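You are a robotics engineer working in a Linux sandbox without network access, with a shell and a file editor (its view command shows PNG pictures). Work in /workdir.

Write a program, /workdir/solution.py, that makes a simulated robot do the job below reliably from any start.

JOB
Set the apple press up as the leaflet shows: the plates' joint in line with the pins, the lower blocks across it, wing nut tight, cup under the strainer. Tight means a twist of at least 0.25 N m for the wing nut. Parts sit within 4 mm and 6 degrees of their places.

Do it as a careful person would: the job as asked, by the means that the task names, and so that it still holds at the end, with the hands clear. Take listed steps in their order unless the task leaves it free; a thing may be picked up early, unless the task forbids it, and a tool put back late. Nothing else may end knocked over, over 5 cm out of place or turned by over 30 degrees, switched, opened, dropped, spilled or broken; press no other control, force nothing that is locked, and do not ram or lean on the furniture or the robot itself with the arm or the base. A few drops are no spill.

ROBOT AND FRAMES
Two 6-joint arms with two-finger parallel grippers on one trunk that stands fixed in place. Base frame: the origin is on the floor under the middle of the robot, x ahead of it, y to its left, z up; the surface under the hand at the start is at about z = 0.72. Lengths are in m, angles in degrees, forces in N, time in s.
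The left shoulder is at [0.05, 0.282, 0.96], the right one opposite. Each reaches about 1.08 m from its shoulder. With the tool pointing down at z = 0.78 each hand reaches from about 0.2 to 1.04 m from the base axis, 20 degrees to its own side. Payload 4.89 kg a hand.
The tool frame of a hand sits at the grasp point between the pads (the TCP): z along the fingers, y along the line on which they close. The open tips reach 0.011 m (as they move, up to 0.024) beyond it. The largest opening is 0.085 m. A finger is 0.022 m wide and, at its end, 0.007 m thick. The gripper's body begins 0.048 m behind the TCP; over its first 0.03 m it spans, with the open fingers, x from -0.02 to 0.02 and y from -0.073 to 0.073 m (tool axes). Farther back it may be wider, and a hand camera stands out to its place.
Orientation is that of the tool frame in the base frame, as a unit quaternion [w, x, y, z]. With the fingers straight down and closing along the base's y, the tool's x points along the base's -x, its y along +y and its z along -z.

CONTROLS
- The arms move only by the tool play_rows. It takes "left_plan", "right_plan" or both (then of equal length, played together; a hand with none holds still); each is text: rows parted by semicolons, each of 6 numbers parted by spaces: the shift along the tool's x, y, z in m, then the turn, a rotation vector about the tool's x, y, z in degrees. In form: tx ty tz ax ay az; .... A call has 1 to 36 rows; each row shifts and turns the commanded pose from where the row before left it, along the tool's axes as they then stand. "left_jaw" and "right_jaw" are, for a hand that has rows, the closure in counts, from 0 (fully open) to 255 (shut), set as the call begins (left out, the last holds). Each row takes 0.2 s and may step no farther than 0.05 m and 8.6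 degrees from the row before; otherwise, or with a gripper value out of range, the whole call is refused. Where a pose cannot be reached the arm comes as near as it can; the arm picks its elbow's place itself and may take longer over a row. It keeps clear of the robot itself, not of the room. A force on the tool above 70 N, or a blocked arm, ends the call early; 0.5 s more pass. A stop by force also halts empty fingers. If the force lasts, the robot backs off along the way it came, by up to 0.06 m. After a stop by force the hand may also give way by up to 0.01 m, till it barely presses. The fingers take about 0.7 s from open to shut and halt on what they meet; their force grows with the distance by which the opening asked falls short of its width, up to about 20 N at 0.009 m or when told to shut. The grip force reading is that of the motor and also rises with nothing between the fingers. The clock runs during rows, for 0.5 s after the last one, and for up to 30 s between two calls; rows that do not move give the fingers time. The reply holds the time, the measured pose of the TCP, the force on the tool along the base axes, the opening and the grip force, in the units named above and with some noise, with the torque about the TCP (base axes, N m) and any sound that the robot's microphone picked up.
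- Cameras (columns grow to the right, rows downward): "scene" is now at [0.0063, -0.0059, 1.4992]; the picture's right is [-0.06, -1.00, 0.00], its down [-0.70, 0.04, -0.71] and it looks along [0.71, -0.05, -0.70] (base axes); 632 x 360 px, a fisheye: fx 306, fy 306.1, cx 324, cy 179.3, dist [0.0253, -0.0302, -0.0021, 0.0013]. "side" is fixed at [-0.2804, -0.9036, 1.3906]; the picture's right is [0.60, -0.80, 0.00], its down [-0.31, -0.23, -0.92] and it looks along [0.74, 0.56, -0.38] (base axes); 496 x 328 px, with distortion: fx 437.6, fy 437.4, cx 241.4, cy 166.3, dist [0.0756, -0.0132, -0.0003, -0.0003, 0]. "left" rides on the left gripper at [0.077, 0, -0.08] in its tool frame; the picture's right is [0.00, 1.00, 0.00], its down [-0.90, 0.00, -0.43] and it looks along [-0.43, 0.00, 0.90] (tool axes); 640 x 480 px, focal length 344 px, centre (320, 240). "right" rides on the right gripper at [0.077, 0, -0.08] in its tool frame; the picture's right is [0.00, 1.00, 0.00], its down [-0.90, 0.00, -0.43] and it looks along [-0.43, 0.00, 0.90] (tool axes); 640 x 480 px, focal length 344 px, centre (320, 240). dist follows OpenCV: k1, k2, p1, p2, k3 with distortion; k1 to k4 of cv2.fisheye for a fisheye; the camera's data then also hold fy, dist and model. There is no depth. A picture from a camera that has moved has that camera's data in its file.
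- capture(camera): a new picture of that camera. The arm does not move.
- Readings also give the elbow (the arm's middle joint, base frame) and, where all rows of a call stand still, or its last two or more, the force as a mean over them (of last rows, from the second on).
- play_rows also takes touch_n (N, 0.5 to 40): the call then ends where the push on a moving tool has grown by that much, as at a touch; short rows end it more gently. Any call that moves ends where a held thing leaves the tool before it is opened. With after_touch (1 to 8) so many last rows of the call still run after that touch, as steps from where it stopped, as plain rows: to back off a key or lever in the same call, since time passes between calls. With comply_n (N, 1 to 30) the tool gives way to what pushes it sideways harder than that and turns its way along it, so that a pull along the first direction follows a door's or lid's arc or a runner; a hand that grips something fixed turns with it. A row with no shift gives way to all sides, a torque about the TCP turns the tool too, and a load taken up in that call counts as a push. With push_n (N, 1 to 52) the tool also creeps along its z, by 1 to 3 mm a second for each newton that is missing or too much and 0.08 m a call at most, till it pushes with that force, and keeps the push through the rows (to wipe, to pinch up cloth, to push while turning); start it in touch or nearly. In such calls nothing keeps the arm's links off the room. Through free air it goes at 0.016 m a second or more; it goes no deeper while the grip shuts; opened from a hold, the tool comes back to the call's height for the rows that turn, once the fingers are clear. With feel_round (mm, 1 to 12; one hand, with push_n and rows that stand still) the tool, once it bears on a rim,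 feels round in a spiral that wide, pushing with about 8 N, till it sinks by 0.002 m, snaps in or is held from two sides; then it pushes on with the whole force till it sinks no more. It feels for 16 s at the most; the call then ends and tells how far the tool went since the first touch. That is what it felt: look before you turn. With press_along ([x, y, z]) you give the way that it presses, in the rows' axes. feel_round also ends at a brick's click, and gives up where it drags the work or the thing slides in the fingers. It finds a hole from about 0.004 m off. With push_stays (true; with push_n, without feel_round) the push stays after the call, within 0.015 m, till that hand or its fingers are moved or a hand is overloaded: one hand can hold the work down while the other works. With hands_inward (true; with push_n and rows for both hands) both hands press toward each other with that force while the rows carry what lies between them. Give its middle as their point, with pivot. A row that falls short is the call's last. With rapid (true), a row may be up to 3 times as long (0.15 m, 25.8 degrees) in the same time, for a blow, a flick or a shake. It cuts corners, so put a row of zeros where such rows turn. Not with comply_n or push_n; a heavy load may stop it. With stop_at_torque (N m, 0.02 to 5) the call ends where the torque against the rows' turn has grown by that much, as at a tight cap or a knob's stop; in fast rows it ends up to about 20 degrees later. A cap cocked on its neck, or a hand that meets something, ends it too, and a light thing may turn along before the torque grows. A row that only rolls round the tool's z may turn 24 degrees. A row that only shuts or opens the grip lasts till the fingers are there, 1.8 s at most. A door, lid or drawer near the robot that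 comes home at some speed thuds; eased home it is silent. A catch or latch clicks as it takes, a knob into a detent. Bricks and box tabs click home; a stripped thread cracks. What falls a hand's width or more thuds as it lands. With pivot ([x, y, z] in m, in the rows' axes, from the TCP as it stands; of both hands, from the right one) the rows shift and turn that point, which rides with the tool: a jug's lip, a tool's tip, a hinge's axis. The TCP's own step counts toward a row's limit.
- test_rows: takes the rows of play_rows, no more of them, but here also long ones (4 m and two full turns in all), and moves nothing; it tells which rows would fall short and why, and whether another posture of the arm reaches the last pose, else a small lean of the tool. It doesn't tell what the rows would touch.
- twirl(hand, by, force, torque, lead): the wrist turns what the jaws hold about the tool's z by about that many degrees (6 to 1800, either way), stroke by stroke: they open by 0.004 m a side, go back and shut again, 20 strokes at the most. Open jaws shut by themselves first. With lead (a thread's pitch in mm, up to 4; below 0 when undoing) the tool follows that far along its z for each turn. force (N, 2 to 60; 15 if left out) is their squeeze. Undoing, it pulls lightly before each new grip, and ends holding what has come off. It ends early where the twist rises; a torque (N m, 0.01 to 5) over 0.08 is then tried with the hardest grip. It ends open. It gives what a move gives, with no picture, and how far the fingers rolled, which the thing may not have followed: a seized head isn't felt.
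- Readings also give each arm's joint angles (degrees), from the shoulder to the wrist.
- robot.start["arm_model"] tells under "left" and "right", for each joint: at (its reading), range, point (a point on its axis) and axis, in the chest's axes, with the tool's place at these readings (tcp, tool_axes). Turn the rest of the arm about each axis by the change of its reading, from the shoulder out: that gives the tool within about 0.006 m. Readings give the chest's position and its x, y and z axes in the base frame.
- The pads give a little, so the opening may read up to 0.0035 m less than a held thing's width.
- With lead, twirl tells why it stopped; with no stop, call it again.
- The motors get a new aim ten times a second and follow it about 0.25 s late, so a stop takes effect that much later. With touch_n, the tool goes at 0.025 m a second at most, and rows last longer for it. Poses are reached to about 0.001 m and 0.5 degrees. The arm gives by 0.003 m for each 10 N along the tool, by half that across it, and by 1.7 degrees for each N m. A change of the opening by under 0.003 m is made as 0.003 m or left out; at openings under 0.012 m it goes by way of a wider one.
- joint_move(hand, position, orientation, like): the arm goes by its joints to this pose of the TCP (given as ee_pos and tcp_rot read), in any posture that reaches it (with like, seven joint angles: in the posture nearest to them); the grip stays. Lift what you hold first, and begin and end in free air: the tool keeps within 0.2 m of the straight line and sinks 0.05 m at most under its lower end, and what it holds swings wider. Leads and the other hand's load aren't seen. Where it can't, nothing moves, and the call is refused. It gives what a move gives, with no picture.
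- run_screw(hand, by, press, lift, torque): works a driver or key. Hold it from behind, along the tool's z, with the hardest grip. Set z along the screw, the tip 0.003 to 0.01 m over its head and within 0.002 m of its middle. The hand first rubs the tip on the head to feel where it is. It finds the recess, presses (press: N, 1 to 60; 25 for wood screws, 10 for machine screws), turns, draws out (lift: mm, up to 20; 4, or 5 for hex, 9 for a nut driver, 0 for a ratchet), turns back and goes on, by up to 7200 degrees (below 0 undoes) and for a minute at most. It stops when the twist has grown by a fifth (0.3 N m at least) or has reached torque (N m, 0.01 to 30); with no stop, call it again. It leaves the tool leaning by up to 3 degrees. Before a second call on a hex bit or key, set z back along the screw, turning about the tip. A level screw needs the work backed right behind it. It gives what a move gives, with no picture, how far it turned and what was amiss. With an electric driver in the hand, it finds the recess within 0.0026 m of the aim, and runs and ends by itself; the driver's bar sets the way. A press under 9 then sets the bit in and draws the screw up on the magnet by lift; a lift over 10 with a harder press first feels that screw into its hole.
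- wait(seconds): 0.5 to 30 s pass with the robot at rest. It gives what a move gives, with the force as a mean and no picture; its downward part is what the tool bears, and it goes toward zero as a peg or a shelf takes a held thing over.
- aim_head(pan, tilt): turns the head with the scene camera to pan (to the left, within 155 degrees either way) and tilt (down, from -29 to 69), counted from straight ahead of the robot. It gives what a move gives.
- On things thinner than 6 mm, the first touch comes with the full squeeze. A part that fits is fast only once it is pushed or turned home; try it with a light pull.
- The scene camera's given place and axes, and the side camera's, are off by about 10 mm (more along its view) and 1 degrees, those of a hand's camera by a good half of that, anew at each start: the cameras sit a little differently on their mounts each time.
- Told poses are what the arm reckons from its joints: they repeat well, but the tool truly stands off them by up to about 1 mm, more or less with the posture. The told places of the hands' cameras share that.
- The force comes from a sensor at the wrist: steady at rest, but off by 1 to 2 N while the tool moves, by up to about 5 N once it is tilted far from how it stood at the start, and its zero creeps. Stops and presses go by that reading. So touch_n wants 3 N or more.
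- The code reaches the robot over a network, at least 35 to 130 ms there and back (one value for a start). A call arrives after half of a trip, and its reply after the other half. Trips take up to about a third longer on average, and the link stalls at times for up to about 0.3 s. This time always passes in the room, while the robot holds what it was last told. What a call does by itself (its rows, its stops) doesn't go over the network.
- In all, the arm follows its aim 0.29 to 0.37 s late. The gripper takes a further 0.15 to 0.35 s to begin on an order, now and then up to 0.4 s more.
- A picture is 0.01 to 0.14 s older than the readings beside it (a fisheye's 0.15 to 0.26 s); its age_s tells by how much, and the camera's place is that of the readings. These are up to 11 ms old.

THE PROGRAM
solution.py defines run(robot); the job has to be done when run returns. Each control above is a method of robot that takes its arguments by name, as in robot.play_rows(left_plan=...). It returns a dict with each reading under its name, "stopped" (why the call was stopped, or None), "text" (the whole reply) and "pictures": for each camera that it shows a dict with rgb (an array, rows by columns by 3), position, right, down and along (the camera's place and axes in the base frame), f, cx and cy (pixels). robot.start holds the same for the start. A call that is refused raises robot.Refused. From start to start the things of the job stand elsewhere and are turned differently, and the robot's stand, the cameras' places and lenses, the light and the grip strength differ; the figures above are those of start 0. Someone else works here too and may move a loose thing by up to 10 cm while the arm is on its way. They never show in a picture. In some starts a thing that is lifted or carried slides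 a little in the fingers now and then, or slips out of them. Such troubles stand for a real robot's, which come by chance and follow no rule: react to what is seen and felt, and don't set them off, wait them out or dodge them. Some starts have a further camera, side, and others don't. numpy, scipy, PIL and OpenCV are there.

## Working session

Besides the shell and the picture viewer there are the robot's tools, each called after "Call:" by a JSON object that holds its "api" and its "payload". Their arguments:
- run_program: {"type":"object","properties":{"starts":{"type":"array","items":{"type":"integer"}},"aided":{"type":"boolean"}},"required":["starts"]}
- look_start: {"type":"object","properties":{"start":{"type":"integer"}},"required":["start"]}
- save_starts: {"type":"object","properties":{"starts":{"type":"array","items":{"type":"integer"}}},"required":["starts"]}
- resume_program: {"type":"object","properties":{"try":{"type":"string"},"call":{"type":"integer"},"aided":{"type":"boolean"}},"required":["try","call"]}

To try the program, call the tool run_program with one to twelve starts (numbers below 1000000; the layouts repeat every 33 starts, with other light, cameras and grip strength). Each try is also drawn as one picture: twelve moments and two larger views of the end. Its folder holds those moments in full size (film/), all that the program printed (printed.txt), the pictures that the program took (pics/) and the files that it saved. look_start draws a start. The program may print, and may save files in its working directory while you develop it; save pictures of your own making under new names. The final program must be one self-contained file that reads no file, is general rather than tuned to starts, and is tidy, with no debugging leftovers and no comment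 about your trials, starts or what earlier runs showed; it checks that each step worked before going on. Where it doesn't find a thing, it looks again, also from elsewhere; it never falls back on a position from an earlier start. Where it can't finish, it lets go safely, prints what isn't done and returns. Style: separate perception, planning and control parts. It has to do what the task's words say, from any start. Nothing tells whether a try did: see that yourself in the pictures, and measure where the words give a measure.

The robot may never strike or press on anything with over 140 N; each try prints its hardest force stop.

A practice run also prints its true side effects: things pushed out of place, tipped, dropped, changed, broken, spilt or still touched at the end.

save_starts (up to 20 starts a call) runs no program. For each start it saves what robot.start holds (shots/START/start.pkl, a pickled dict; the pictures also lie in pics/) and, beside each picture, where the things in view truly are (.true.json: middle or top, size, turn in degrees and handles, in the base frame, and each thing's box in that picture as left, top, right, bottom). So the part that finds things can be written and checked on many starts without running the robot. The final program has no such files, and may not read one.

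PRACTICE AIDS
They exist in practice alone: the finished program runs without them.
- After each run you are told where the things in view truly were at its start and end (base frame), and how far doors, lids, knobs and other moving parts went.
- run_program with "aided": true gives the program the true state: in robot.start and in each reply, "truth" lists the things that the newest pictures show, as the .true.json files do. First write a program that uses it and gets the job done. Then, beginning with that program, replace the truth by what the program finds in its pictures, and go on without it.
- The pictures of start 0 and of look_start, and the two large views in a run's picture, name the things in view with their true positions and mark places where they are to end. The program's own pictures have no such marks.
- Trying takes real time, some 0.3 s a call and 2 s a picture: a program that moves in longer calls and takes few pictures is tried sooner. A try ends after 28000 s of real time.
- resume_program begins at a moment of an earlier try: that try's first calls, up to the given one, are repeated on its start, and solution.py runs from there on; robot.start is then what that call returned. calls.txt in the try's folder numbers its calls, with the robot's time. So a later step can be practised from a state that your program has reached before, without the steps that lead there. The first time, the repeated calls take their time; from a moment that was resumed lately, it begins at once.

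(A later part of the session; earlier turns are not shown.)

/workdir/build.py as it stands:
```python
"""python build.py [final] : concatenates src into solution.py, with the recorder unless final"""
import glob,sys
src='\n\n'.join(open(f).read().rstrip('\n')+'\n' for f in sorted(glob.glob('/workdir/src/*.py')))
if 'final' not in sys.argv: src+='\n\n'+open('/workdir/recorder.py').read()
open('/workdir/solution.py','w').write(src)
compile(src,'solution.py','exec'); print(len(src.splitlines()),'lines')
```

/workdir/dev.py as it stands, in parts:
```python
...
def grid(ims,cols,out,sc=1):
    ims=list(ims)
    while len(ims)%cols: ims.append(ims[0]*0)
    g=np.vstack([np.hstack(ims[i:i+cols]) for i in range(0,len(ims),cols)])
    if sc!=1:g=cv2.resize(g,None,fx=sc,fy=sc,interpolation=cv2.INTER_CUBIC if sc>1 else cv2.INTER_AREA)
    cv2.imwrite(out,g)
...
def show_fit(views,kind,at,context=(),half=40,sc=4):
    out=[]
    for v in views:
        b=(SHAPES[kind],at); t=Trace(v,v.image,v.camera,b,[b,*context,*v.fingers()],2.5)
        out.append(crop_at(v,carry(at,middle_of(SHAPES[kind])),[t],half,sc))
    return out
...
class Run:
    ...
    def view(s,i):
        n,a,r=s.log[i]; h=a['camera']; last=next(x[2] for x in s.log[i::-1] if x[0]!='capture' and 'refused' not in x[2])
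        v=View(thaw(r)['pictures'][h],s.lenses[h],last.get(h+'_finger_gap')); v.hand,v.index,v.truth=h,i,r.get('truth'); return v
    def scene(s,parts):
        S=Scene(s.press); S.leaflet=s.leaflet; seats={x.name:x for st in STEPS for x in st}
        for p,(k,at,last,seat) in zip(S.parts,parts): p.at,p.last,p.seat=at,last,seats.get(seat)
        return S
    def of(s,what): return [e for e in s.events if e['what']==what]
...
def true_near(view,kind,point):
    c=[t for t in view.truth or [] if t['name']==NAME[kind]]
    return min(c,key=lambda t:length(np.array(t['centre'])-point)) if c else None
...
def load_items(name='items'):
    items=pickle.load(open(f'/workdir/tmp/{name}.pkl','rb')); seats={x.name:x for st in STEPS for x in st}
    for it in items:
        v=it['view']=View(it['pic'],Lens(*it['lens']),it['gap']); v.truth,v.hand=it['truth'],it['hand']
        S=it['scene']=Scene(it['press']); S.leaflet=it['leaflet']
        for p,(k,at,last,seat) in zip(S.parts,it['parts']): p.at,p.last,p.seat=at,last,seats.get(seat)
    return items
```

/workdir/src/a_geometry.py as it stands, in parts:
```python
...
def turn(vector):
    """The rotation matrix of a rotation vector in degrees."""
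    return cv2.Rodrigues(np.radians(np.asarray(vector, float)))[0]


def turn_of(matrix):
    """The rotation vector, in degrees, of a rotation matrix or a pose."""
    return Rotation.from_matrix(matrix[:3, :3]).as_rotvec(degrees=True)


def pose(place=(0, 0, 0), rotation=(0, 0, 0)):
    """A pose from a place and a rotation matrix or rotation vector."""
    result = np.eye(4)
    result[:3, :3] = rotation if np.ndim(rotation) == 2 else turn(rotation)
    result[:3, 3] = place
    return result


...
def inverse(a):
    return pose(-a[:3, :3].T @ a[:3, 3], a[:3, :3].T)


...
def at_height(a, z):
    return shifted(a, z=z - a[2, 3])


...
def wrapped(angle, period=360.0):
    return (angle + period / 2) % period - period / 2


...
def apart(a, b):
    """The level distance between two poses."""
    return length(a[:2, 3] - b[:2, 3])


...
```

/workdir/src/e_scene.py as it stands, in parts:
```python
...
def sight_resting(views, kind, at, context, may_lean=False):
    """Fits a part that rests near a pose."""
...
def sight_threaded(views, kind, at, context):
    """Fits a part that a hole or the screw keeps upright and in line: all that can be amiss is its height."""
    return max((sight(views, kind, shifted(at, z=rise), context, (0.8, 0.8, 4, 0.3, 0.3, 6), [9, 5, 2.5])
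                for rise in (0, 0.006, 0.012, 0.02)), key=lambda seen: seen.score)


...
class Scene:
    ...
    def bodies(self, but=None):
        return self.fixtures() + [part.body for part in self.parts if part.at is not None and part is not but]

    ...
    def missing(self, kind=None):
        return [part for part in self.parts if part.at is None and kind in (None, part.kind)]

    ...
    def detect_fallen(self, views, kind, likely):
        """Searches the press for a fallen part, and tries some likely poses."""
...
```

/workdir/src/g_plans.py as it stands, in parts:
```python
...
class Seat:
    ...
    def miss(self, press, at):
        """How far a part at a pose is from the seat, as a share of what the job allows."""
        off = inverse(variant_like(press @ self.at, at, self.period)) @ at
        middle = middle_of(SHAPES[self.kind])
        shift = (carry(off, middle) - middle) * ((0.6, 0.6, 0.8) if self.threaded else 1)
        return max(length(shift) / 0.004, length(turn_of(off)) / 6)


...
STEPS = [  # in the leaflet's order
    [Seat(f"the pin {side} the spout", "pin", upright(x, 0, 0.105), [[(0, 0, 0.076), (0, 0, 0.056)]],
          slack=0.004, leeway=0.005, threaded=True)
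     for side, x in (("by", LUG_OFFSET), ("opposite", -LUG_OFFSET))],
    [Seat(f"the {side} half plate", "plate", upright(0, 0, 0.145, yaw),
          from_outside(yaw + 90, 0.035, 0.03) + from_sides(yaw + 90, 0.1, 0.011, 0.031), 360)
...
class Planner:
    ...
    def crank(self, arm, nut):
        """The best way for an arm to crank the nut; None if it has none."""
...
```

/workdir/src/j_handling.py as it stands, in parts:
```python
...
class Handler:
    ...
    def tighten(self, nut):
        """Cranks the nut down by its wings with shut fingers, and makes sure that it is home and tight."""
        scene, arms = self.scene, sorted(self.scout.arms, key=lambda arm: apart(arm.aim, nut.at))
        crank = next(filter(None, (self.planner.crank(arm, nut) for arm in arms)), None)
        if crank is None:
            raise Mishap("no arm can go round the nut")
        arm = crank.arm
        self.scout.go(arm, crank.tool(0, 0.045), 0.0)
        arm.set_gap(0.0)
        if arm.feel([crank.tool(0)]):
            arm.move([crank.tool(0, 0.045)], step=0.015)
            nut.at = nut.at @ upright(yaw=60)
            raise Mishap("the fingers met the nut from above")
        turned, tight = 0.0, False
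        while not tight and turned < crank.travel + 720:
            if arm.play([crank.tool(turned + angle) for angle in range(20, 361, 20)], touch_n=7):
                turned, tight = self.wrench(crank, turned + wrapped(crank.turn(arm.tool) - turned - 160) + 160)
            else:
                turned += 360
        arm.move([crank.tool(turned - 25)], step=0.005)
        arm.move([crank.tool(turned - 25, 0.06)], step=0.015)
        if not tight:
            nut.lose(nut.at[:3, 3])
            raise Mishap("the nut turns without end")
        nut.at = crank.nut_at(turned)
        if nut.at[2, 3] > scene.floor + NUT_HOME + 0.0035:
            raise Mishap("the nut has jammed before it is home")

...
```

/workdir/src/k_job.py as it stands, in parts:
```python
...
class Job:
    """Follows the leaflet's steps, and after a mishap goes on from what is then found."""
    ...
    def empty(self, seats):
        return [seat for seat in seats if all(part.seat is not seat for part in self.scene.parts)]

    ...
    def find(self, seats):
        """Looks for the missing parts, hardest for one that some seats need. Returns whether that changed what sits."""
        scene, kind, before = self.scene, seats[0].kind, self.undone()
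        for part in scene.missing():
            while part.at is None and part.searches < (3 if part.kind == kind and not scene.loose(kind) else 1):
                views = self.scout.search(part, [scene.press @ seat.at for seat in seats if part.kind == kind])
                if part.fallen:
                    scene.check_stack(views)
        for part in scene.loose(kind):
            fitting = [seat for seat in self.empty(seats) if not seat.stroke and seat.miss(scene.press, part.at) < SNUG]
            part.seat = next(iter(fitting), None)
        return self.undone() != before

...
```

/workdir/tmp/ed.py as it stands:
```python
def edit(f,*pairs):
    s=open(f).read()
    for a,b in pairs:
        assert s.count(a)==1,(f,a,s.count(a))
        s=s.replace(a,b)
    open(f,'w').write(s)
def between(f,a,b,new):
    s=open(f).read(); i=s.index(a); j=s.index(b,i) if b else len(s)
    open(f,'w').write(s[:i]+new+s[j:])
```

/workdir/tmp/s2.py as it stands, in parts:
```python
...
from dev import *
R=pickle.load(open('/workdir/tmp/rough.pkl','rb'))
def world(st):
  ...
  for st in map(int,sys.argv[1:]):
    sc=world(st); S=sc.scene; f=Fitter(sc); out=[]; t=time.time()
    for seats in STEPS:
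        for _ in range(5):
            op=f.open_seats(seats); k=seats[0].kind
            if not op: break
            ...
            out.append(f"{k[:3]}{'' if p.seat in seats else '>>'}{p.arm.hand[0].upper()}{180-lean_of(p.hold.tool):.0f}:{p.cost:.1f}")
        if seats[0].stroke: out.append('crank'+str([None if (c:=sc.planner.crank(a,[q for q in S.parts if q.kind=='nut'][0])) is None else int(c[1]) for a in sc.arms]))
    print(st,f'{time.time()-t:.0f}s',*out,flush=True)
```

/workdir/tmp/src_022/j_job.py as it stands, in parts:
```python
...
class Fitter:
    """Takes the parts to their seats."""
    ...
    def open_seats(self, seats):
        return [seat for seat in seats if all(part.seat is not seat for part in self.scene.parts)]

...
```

```bash
cd /workdir && cat > tmp/ed_x.py <<'EOF'
import sys; sys.path.insert(0,'/workdir/tmp')
from ed import *
edit('src/j_handling.py',('range(20, 361, 20)], touch_n=7):','range(20, 241, 20)], touch_n=7):'),
('turned + wrapped(crank.turn(arm.tool) - turned - 160) + 160)','turned + 120 + wrapped(crank.turn(arm.tool) - turned - 120))'),('turned += 360','turned += 240'))
edit('tmp/s2.py',("f=Fitter(sc)","f=Job(sc)"),("f.open_seats(seats)","f.empty(seats)"),("int(c[1])","int(c.pitch)"))
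EOF
python tmp/ed_x.py; python build.py; (time python tmp/f6.py) 2>&1 | tail -40
```

```text
2374 lines
goal block 40 med [-0.8  0.   0.5  0.1  0. ] sd [0.8 0.6 0.4 0.3 0. ] sup [0.36 0.61] col 0.72 off [0.7 2. ] t 0.3
goal cup 8 med [ 5.6 -0.1 -1.1  0.   0.1] sd [1.1 0.6 0.3 0.  0. ] sup [0.31 0.43] col 0.8 off [4.9 7.4] t 0.4
goal disc 10 med [0.  0.1 0.2 0.  0.1] sd [0.5 0.8 0.4 0.  0. ] sup [0.68 0.73] col 0.94 off [0.9 1.2] t 0.4
goal nut 9 med [-1.   0.3  1.4  0.   0. ] sd [0.7 0.6 0.4 0.  0. ] sup [0.53 0.61] col 0.89 off [1.2 1.9] t 0.4
goal pin 23 med [-0.8  0.2  1.   0.   0. ] sd [1.8 0.7 0.9 0.  2.4] sup [0.54 0.72] col 0.74 off [ 0.9 12.3] t 0.3
goal plate 24 med [-0.4  0.4 -0.  -0.   0. ] sd [0.7 0.7 0.5 0.2 0. ] sup [0.66 0.82] col 0.81 off [1.  2.7] t 0.4
goal strainer 9 med [-0.5 -0.6  0.4  0.   0. ] sd [0.4 0.8 0.3 0.  0. ] sup [0.66 0.74] col 0.87 off [0.8 1.2] t 0.4
goal washer 9 med [0.1 0.3 1.1 0.  0. ] sd [0.6 0.6 0.4 0.  0. ] sup [0.54 0.59] col 0.88 off [0.7 1.4] t 0.4
held block 43 med [-0.4  0.3  0.7 -0.   0.3] sd [0.9 0.6 0.4 0.3 0.7] sup [0.4  0.53] col 0.52 off [0.3 2.6] t 0.5
held cup 12 med [0.6 0.  0.6 0.  0.4] sd [0.8 0.4 0.5 0.  0.9] sup [0.42 0.52] col 0.89 off [0.6 1.4] t 0.5
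held disc 10 med [0.1 0.5 0.3 0.  0.2] sd [0.6 0.6 0.6 0.  0.2] sup [0.59 0.72] col 0.97 off [0.3 0.9] t 0.6
held nut 9 med [-0.1  0.4 -0.1  0.   0.2] sd [0.7 0.7 0.2 0.  0.4] sup [0.45 0.48] col 0.72 off [0.2 0.9] t 0.5
held pin 23 med [-0.7  0.6  0.4  0.  -0.1] sd [0.9 0.7 0.8 0.  0.4] sup [0.53 0.68] col 0.79 off [0.8 1.7] t 0.5
held plate 29 med [ 0.2  0.3 -0.3  0.2  0.4] sd [0.7 0.6 0.7 0.3 0.3] sup [0.48 0.68] col 0.73 off [0.6 1.9] t 0.5
held strainer 9 med [ 0.1 -0.1 -0.9  0.  -0.4] sd [0.3 0.9 0.4 0.  0.5] sup [0.51 0.59] col 0.43 off [0.6 1. ] t 0.5
held washer 13 med [0.2 0.5 0.2 0.  0.3] sd [0.6 0.5 0.5 0.  0.6] sup [0.53 0.72] col 0.84 off [0.3 0.6] t 0.5
goal pin start0 98 [-2.5  0.5  0.9  0.   0.   0.7  0.8  0.7]
goal cup start0 407 [ 5.7  0.7 -1.2  0.   0.1  0.3  0.8  5.5]
goal cup start11 438 [ 4.3  0.6 -1.3  0.   0.1  0.5  0.9  4.2]
goal cup start2 419 [ 5.5 -0.4 -1.1  0.   0.   0.4  0.9  4. ]
held block start20 245 [-2.5  0.1  0.   0.  -0.9  0.5  0.8  0.1]
goal pin start20 102 [ 6.9 -0.6  4.8  0.  11.9  0.9  0.9 12.3]
goal cup start20 402 [ 6.7  0.9 -1.1  0.   0.1  0.4  0.8  6.3]
held block start22 216 [-2.1  0.9  1.2 -0.   2.9  0.6  0.8  2.6]
goal cup start24 445 [ 7.8  0.1 -1.9  0.   0.1  0.3  0.8  7.4]
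goal cup start28 430 [ 7.  -0.2 -1.1  0.   0.1  0.4  0.9  6.6]
goal cup start29 419 [ 5.5 -0.4 -1.1  0.   0.   0.4  0.9  4. ]
goal cup start9 470 [ 4.9 -0.7 -0.8  0.   0.1  0.5  0.9  3.4]

real	1m2.087s
user	1m55.209s
sys	0m7.156s
```

```bash
cd /workdir && (time timeout 570 python tmp/g1.py 022) 2>&1 | tail -40
```

```text
MISS 022_start18 221 plate 5 None
MISS 022_start18 262 plate 10 None
MISS 022_start18 270 plate 2 None
MISS 022_start18 285 plate 5 None
MISS 022_start18 319 plate 10 None
MISS 022_start18 326 plate 2 None
MISS 022_start18 341 plate 5 None
MISS 022_start18 377 plate 9 None
MISS 022_start18 386 plate 2 None
MISS 022_start18 401 plate 5 None
MISS 022_start18 437 plate 9 None
MISS 022_start18 452 plate 4 None
MISS 022_start18 468 plate 5 None
MISS 022_start18 500 plate 10 None
MISS 022_start18 515 plate 4 None
MISS 022_start18 533 plate 5 None
MISS 022_start18 572 plate 9 None
MISS 022_start22 457 cup 2 None
MISS 022_start22 466 cup 3 None
MISS 022_start22 486 cup 5 None
MISS 022_start22 492 cup 2 None
MISS 022_start22 504 cup 4 None
MISS 022_start22 530 cup 7 None
MISS 022_start22 539 cup 2 None
MISS 022_start22 553 cup 4 None
MISS 022_start22 585 cup 8 None
MISS 022_start22 596 cup 2 None
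MISS 022_start22 608 cup 4 None
MISS 022_start22 632 cup 7 None
MISS 022_start22 640 cup 2 None
MISS 022_start22 654 cup 4 None
MISS 022_start22 685 cup 8 None
MISS 022_start22 692 cup 2 None
MISS 022_start22 705 cup 4 None
MISS 022_start22 728 cup 7 None
OFF 022_start28 56 pin 1 [-6.9 18.6 30.7] 0.7 0.92

real	3m38.084s
user	7m8.390s
sys	0m0.690s
```

```bash
cd /workdir && cat > tmp/f7.py <<'EOF'
import sys; sys.path.insert(0,'/workdir')
from dev import *
items=[it for it in load_items() if it['kind']=='cup' and 'goal' in it]
ims=[];im2=[]
for it in items:
    v=it['view']; ctx=it['scene'].bodies(); g=at_height(it['goal'],it['press'][2,3]+.012)
    s=sight_resting([v],'cup',g,ctx); t=true_near(v,'cup',g[:3,3])
    T=pose((*t['centre'][:2],t['foot_top_z'][0]))
    print(it['run'],round(s.support,2),((s.at-T)[:3,3]*1e3).round(1),'true-goal',((T-g)[:3,3]*1e3).round(1),t['foot_top_z'],it['press'][2,3].round(4),it['goal'][2,3].round(4))
    if len(ims)<4: ims+=show_fit([v],'cup',s.at,ctx,90,2); im2+=show_fit([v],'cup',T,ctx,90,2)
grid(ims+im2,4,'tmp/o.png')
EOF
python tmp/f7.py
```

```text
022_start0 0.33 [0.  0.1 0.6] true-goal [ 0.2 -0.4 -0.5] [0.732, 0.78] 0.7205 0.7305
022_start11 0.52 [-0.2 -0.3  0.4] true-goal [ 0.1 -0.2 -0.4] [0.732, 0.78] 0.7204 0.7304
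022_start2 0.43 [ 1.1 -0.8  0.8] true-goal [-1.4 -1.  -0.5] [0.732, 0.78] 0.7205 0.7305
022_start20 0.44 [0.2 1.  0.8] true-goal [-0.  -0.5 -0.5] [0.732, 0.78] 0.7205 0.7305
022_start24 0.32 [ 1.5  1.2 -0.1] true-goal [ 0.4 -0.7  0.3] [0.732, 0.78] 0.7197 0.7297
022_start28 0.4 [1.4 0.8 0.6] true-goal [-0.1 -0.5 -0.4] [0.732, 0.78] 0.7204 0.7304
022_start29 0.43 [ 1.1 -0.8  0.8] true-goal [-1.4 -1.  -0.5] [0.732, 0.78] 0.7205 0.7305
022_start9 0.48 [0.2 0.1 1. ] true-goal [-0.8 -1.2 -0.9] [0.732, 0.78] 0.7209 0.7309
```

View /workdir/tmp/o.png

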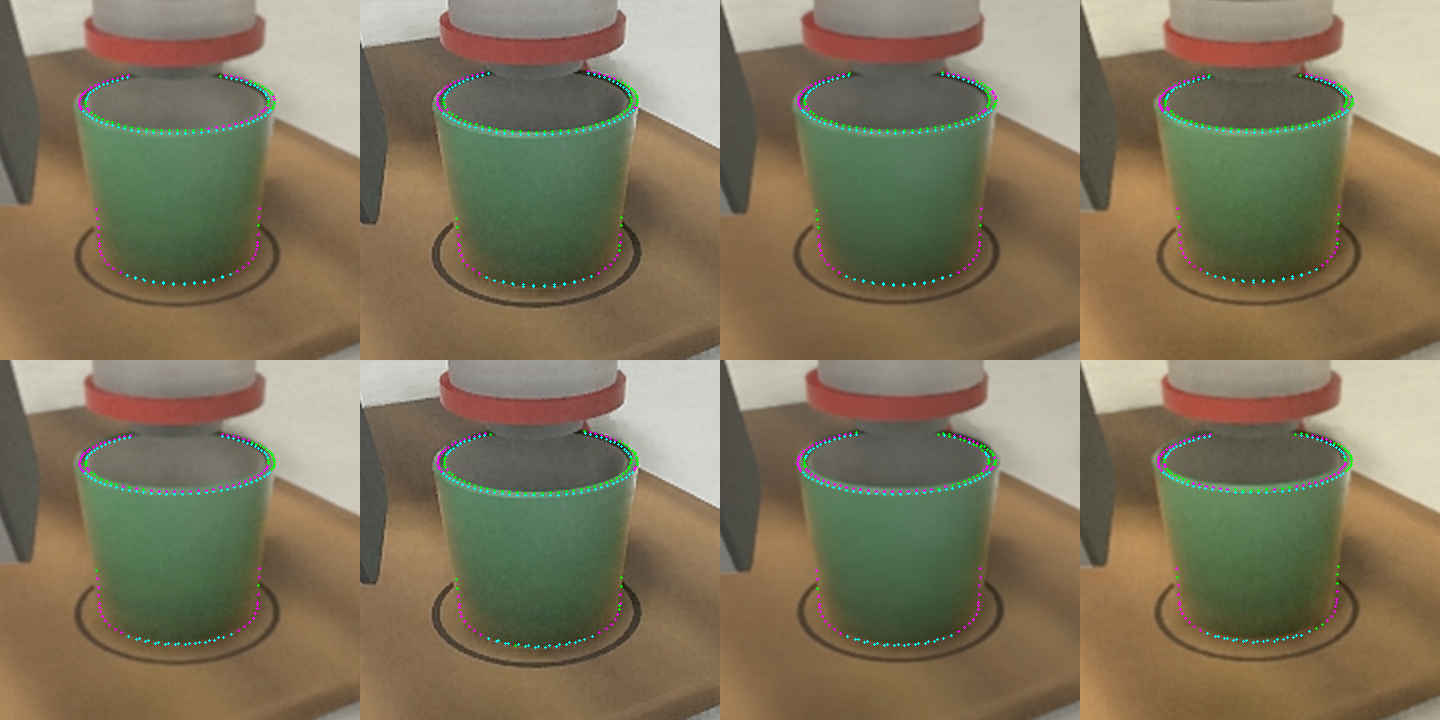

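```bash
cd /workdir && cat > tmp/f8.py <<'EOF'
import sys; sys.path.insert(0,'/workdir')
from dev import *
seats={x.name:x for st in STEPS for x in st}
for it in load_items():
    if it['kind'] in('pin','disc','washer') and 'goal' in it:
        v=it['view']; k=it['kind']; s=sight_threaded([v],k,it['goal'],it['scene'].bodies())
        seat=min((x for x in seats.values() if x.kind==k),key=lambda x:apart(it['press']@x.at,it['goal']))
        m=seat.miss(it['press'],s.at)
        if m>.35 or s.support<.5: print(it['run'],it['index'],k,round(s.support,2),round(s.colour,2),((s.at-it['goal'])[:3,3]*1e3).round(1),round(m,2))
for run,kind in(('022_start18','plate'),('022_start22','cup')):
    R=Run(run); n=0
    for e in R.of('detect'):
        S=R.scene(e['after']); V=[R.view(i) for i in e['views']]
        m=[p for p in S.missing(kind) if p.last is not None]
        if m and len(V)>1:
            m[0].fallen=True; t=time.time()
            S.detect_fallen(V,kind,[S.press@x.at for x in seats.values() if x.kind==kind and all(p.seat is not x for p in S.parts)] if n%2 else [])
            print(run,e['call'],len(V),None if m[0].at is None else (((inverse(S.press)@m[0].at)[:3,3]*1e3).round(1),turn_of(inverse(S.press)@m[0].at).round(1)),round(time.time()-t,1)); n+=1
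            if n>5: break
EOF
python tmp/f8.py; (python tmp/g1.py 022 > tmp/g1.out 2>&1 &) ; tail -30 runs/022_start18*/printed.txt | cut -c1-200 | tail -8
```

```text
022_start20 75 pin 0.66 0.77 [-0.   1.   3.2] 0.67
022_start20 102 pin 0.72 0.83 [-0.5 -0.7  2.5] 0.51
022_start18 206 2 (array([  1.2,  33.2, 164.4]), array([0.1, 0.1, 4.7])) 10.5
022_start18 221 5 (array([  1.4,  32.8, 164.2]), array([0. , 0. , 4.7])) 15.2
022_start18 262 10 (array([  0.9,  33.1, 164.7]), array([-0. , -0. ,  4.5])) 17.7
022_start18 270 2 (array([  1.7,  32.9, 164.5]), array([ 0. , -0.1,  4.5])) 10.3
022_start18 285 5 (array([  1.7,  33.3, 164.2]), array([0.1, 0.1, 4.7])) 15.4
022_start18 319 10 (array([  0.9,  32.4, 165.3]), array([-0.1,  0.2,  4.6])) 18.2
022_start22 457 2 None 0.5
022_start22 466 3 None 2.0
022_start22 486 5 None 1.8
022_start22 492 2 None 1.9
022_start22 504 4 None 1.0
022_start22 530 7 None 2.5
[200] Trying again: the rear half plate does not go in.
[262] Trying again: no plate was found.
[319] Trying again: no plate was found.
[377] Trying again: no plate was found.
[437] Trying again: no plate was found.
[500] Trying again: no plate was found.
[572] Trying again: no plate was found.
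CRASH RuntimeError('dev abort')
```

```bash
cd /workdir && grep -n -i "cup\|slip" runs/022_start22*/debug.txt | head; python - <<'EOF'
import sys; sys.path.insert(0,'/workdir')
from dev import *
R=Run('022_start22')
for e in R.of('detect'):
    if 450<e['call']<470:
        print(e['call'],e['views'],[(k,last) for k,at,last,s in e['parts'] if k=='cup'])
        for i in e['views']:
            v=R.view(i); print([t for t in v.truth if 'cup' in t['name']])
grid([R.view(i).rgb[::-1,::-1,::-1] for i in (453,457) if R.log[i][0]=='capture'] or [R.view(457).rgb],2,'tmp/o.png')
print(R.press[:3,3])
EOF
ls runs/022_start22*/
```

```text
71:[397] plan left the cup 1.78 lean 30
72:[400]    moved cup [ 0.2  0.2 -0.4]
73:[409] held cup [(0.12, [0.1, 0.0, 0.0], [-0.0, 0.0, 0.0]), (0.53, [1.4, -0.0, 2.0], [-0.0, -0.7, -0.0])]
75:[419] held cup [(0.44, [-0.0, 0.0, 0.0], [-0.0, -0.1, 0.0]), (0.47, [0.2, 0.1, 0.1], [0.1, -0.3, -0.0])]
77:[429] held cup [(0.47, [0.0, 0.0, 0.0], [0.0, -0.1, 0.0]), (0.49, [0.4, 0.1, 0.0], [0.1, -0.4, -0.0])]
79:[439] held cup [(0.44, [-0.0, 0.0, 0.0], [0.0, -0.1, 0.0]), (0.49, [0.5, 0.1, 0.1], [0.1, -0.5, -0.0])]
81:[449] Trying again: the cup does not go in.
82:[486] Trying again: no cup was found.
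83:[530] Trying again: no cup was found.
84:[585] Trying again: no cup was found.
457 [454, 457] [('cup', array([0.72530917, 0.33649866, 0.80732313]))]
[{'name': 'green enamel cup', 'centre': [0.755, 0.309, 0.752], 'size': [0.056, 0.055, 0.048], 'yaw': 167.0, 'tilt': 53, 'foot_top_z': [0.709, 0.795]}]
[{'name': 'green enamel cup', 'centre': [0.755, 0.309, 0.752], 'size': [0.056, 0.055, 0.048], 'yaw': 167.0, 'tilt': 53, 'foot_top_z': [0.709, 0.795]}]
466 [460, 463, 466] [('cup', array([0.72530917, 0.33649866, 0.80732313]))]
[{'name': 'green enamel cup', 'centre': [0.755, 0.309, 0.752], 'size': [0.056, 0.055, 0.048], 'yaw': 167.0, 'tilt': 53, 'foot_top_z': [0.709, 0.795]}]
[{'name': 'green enamel cup', 'centre': [0.755, 0.309, 0.752], 'size': [0.056, 0.055, 0.048], 'yaw': 167.0, 'tilt': 53, 'foot_top_z': [0.709, 0.795]}]
[{'name': 'green enamel cup', 'centre': [0.755, 0.309, 0.752], 'size': [0.056, 0.055, 0.048], 'yaw': 167.0, 'tilt': 53, 'foot_top_z': [0.709, 0.795]}]
[0.59529162 0.51885657 0.72045816]
calls.txt
debug.txt
events.pkl
film
film.png
log.pkl
pics
printed.txt
solution.py
```

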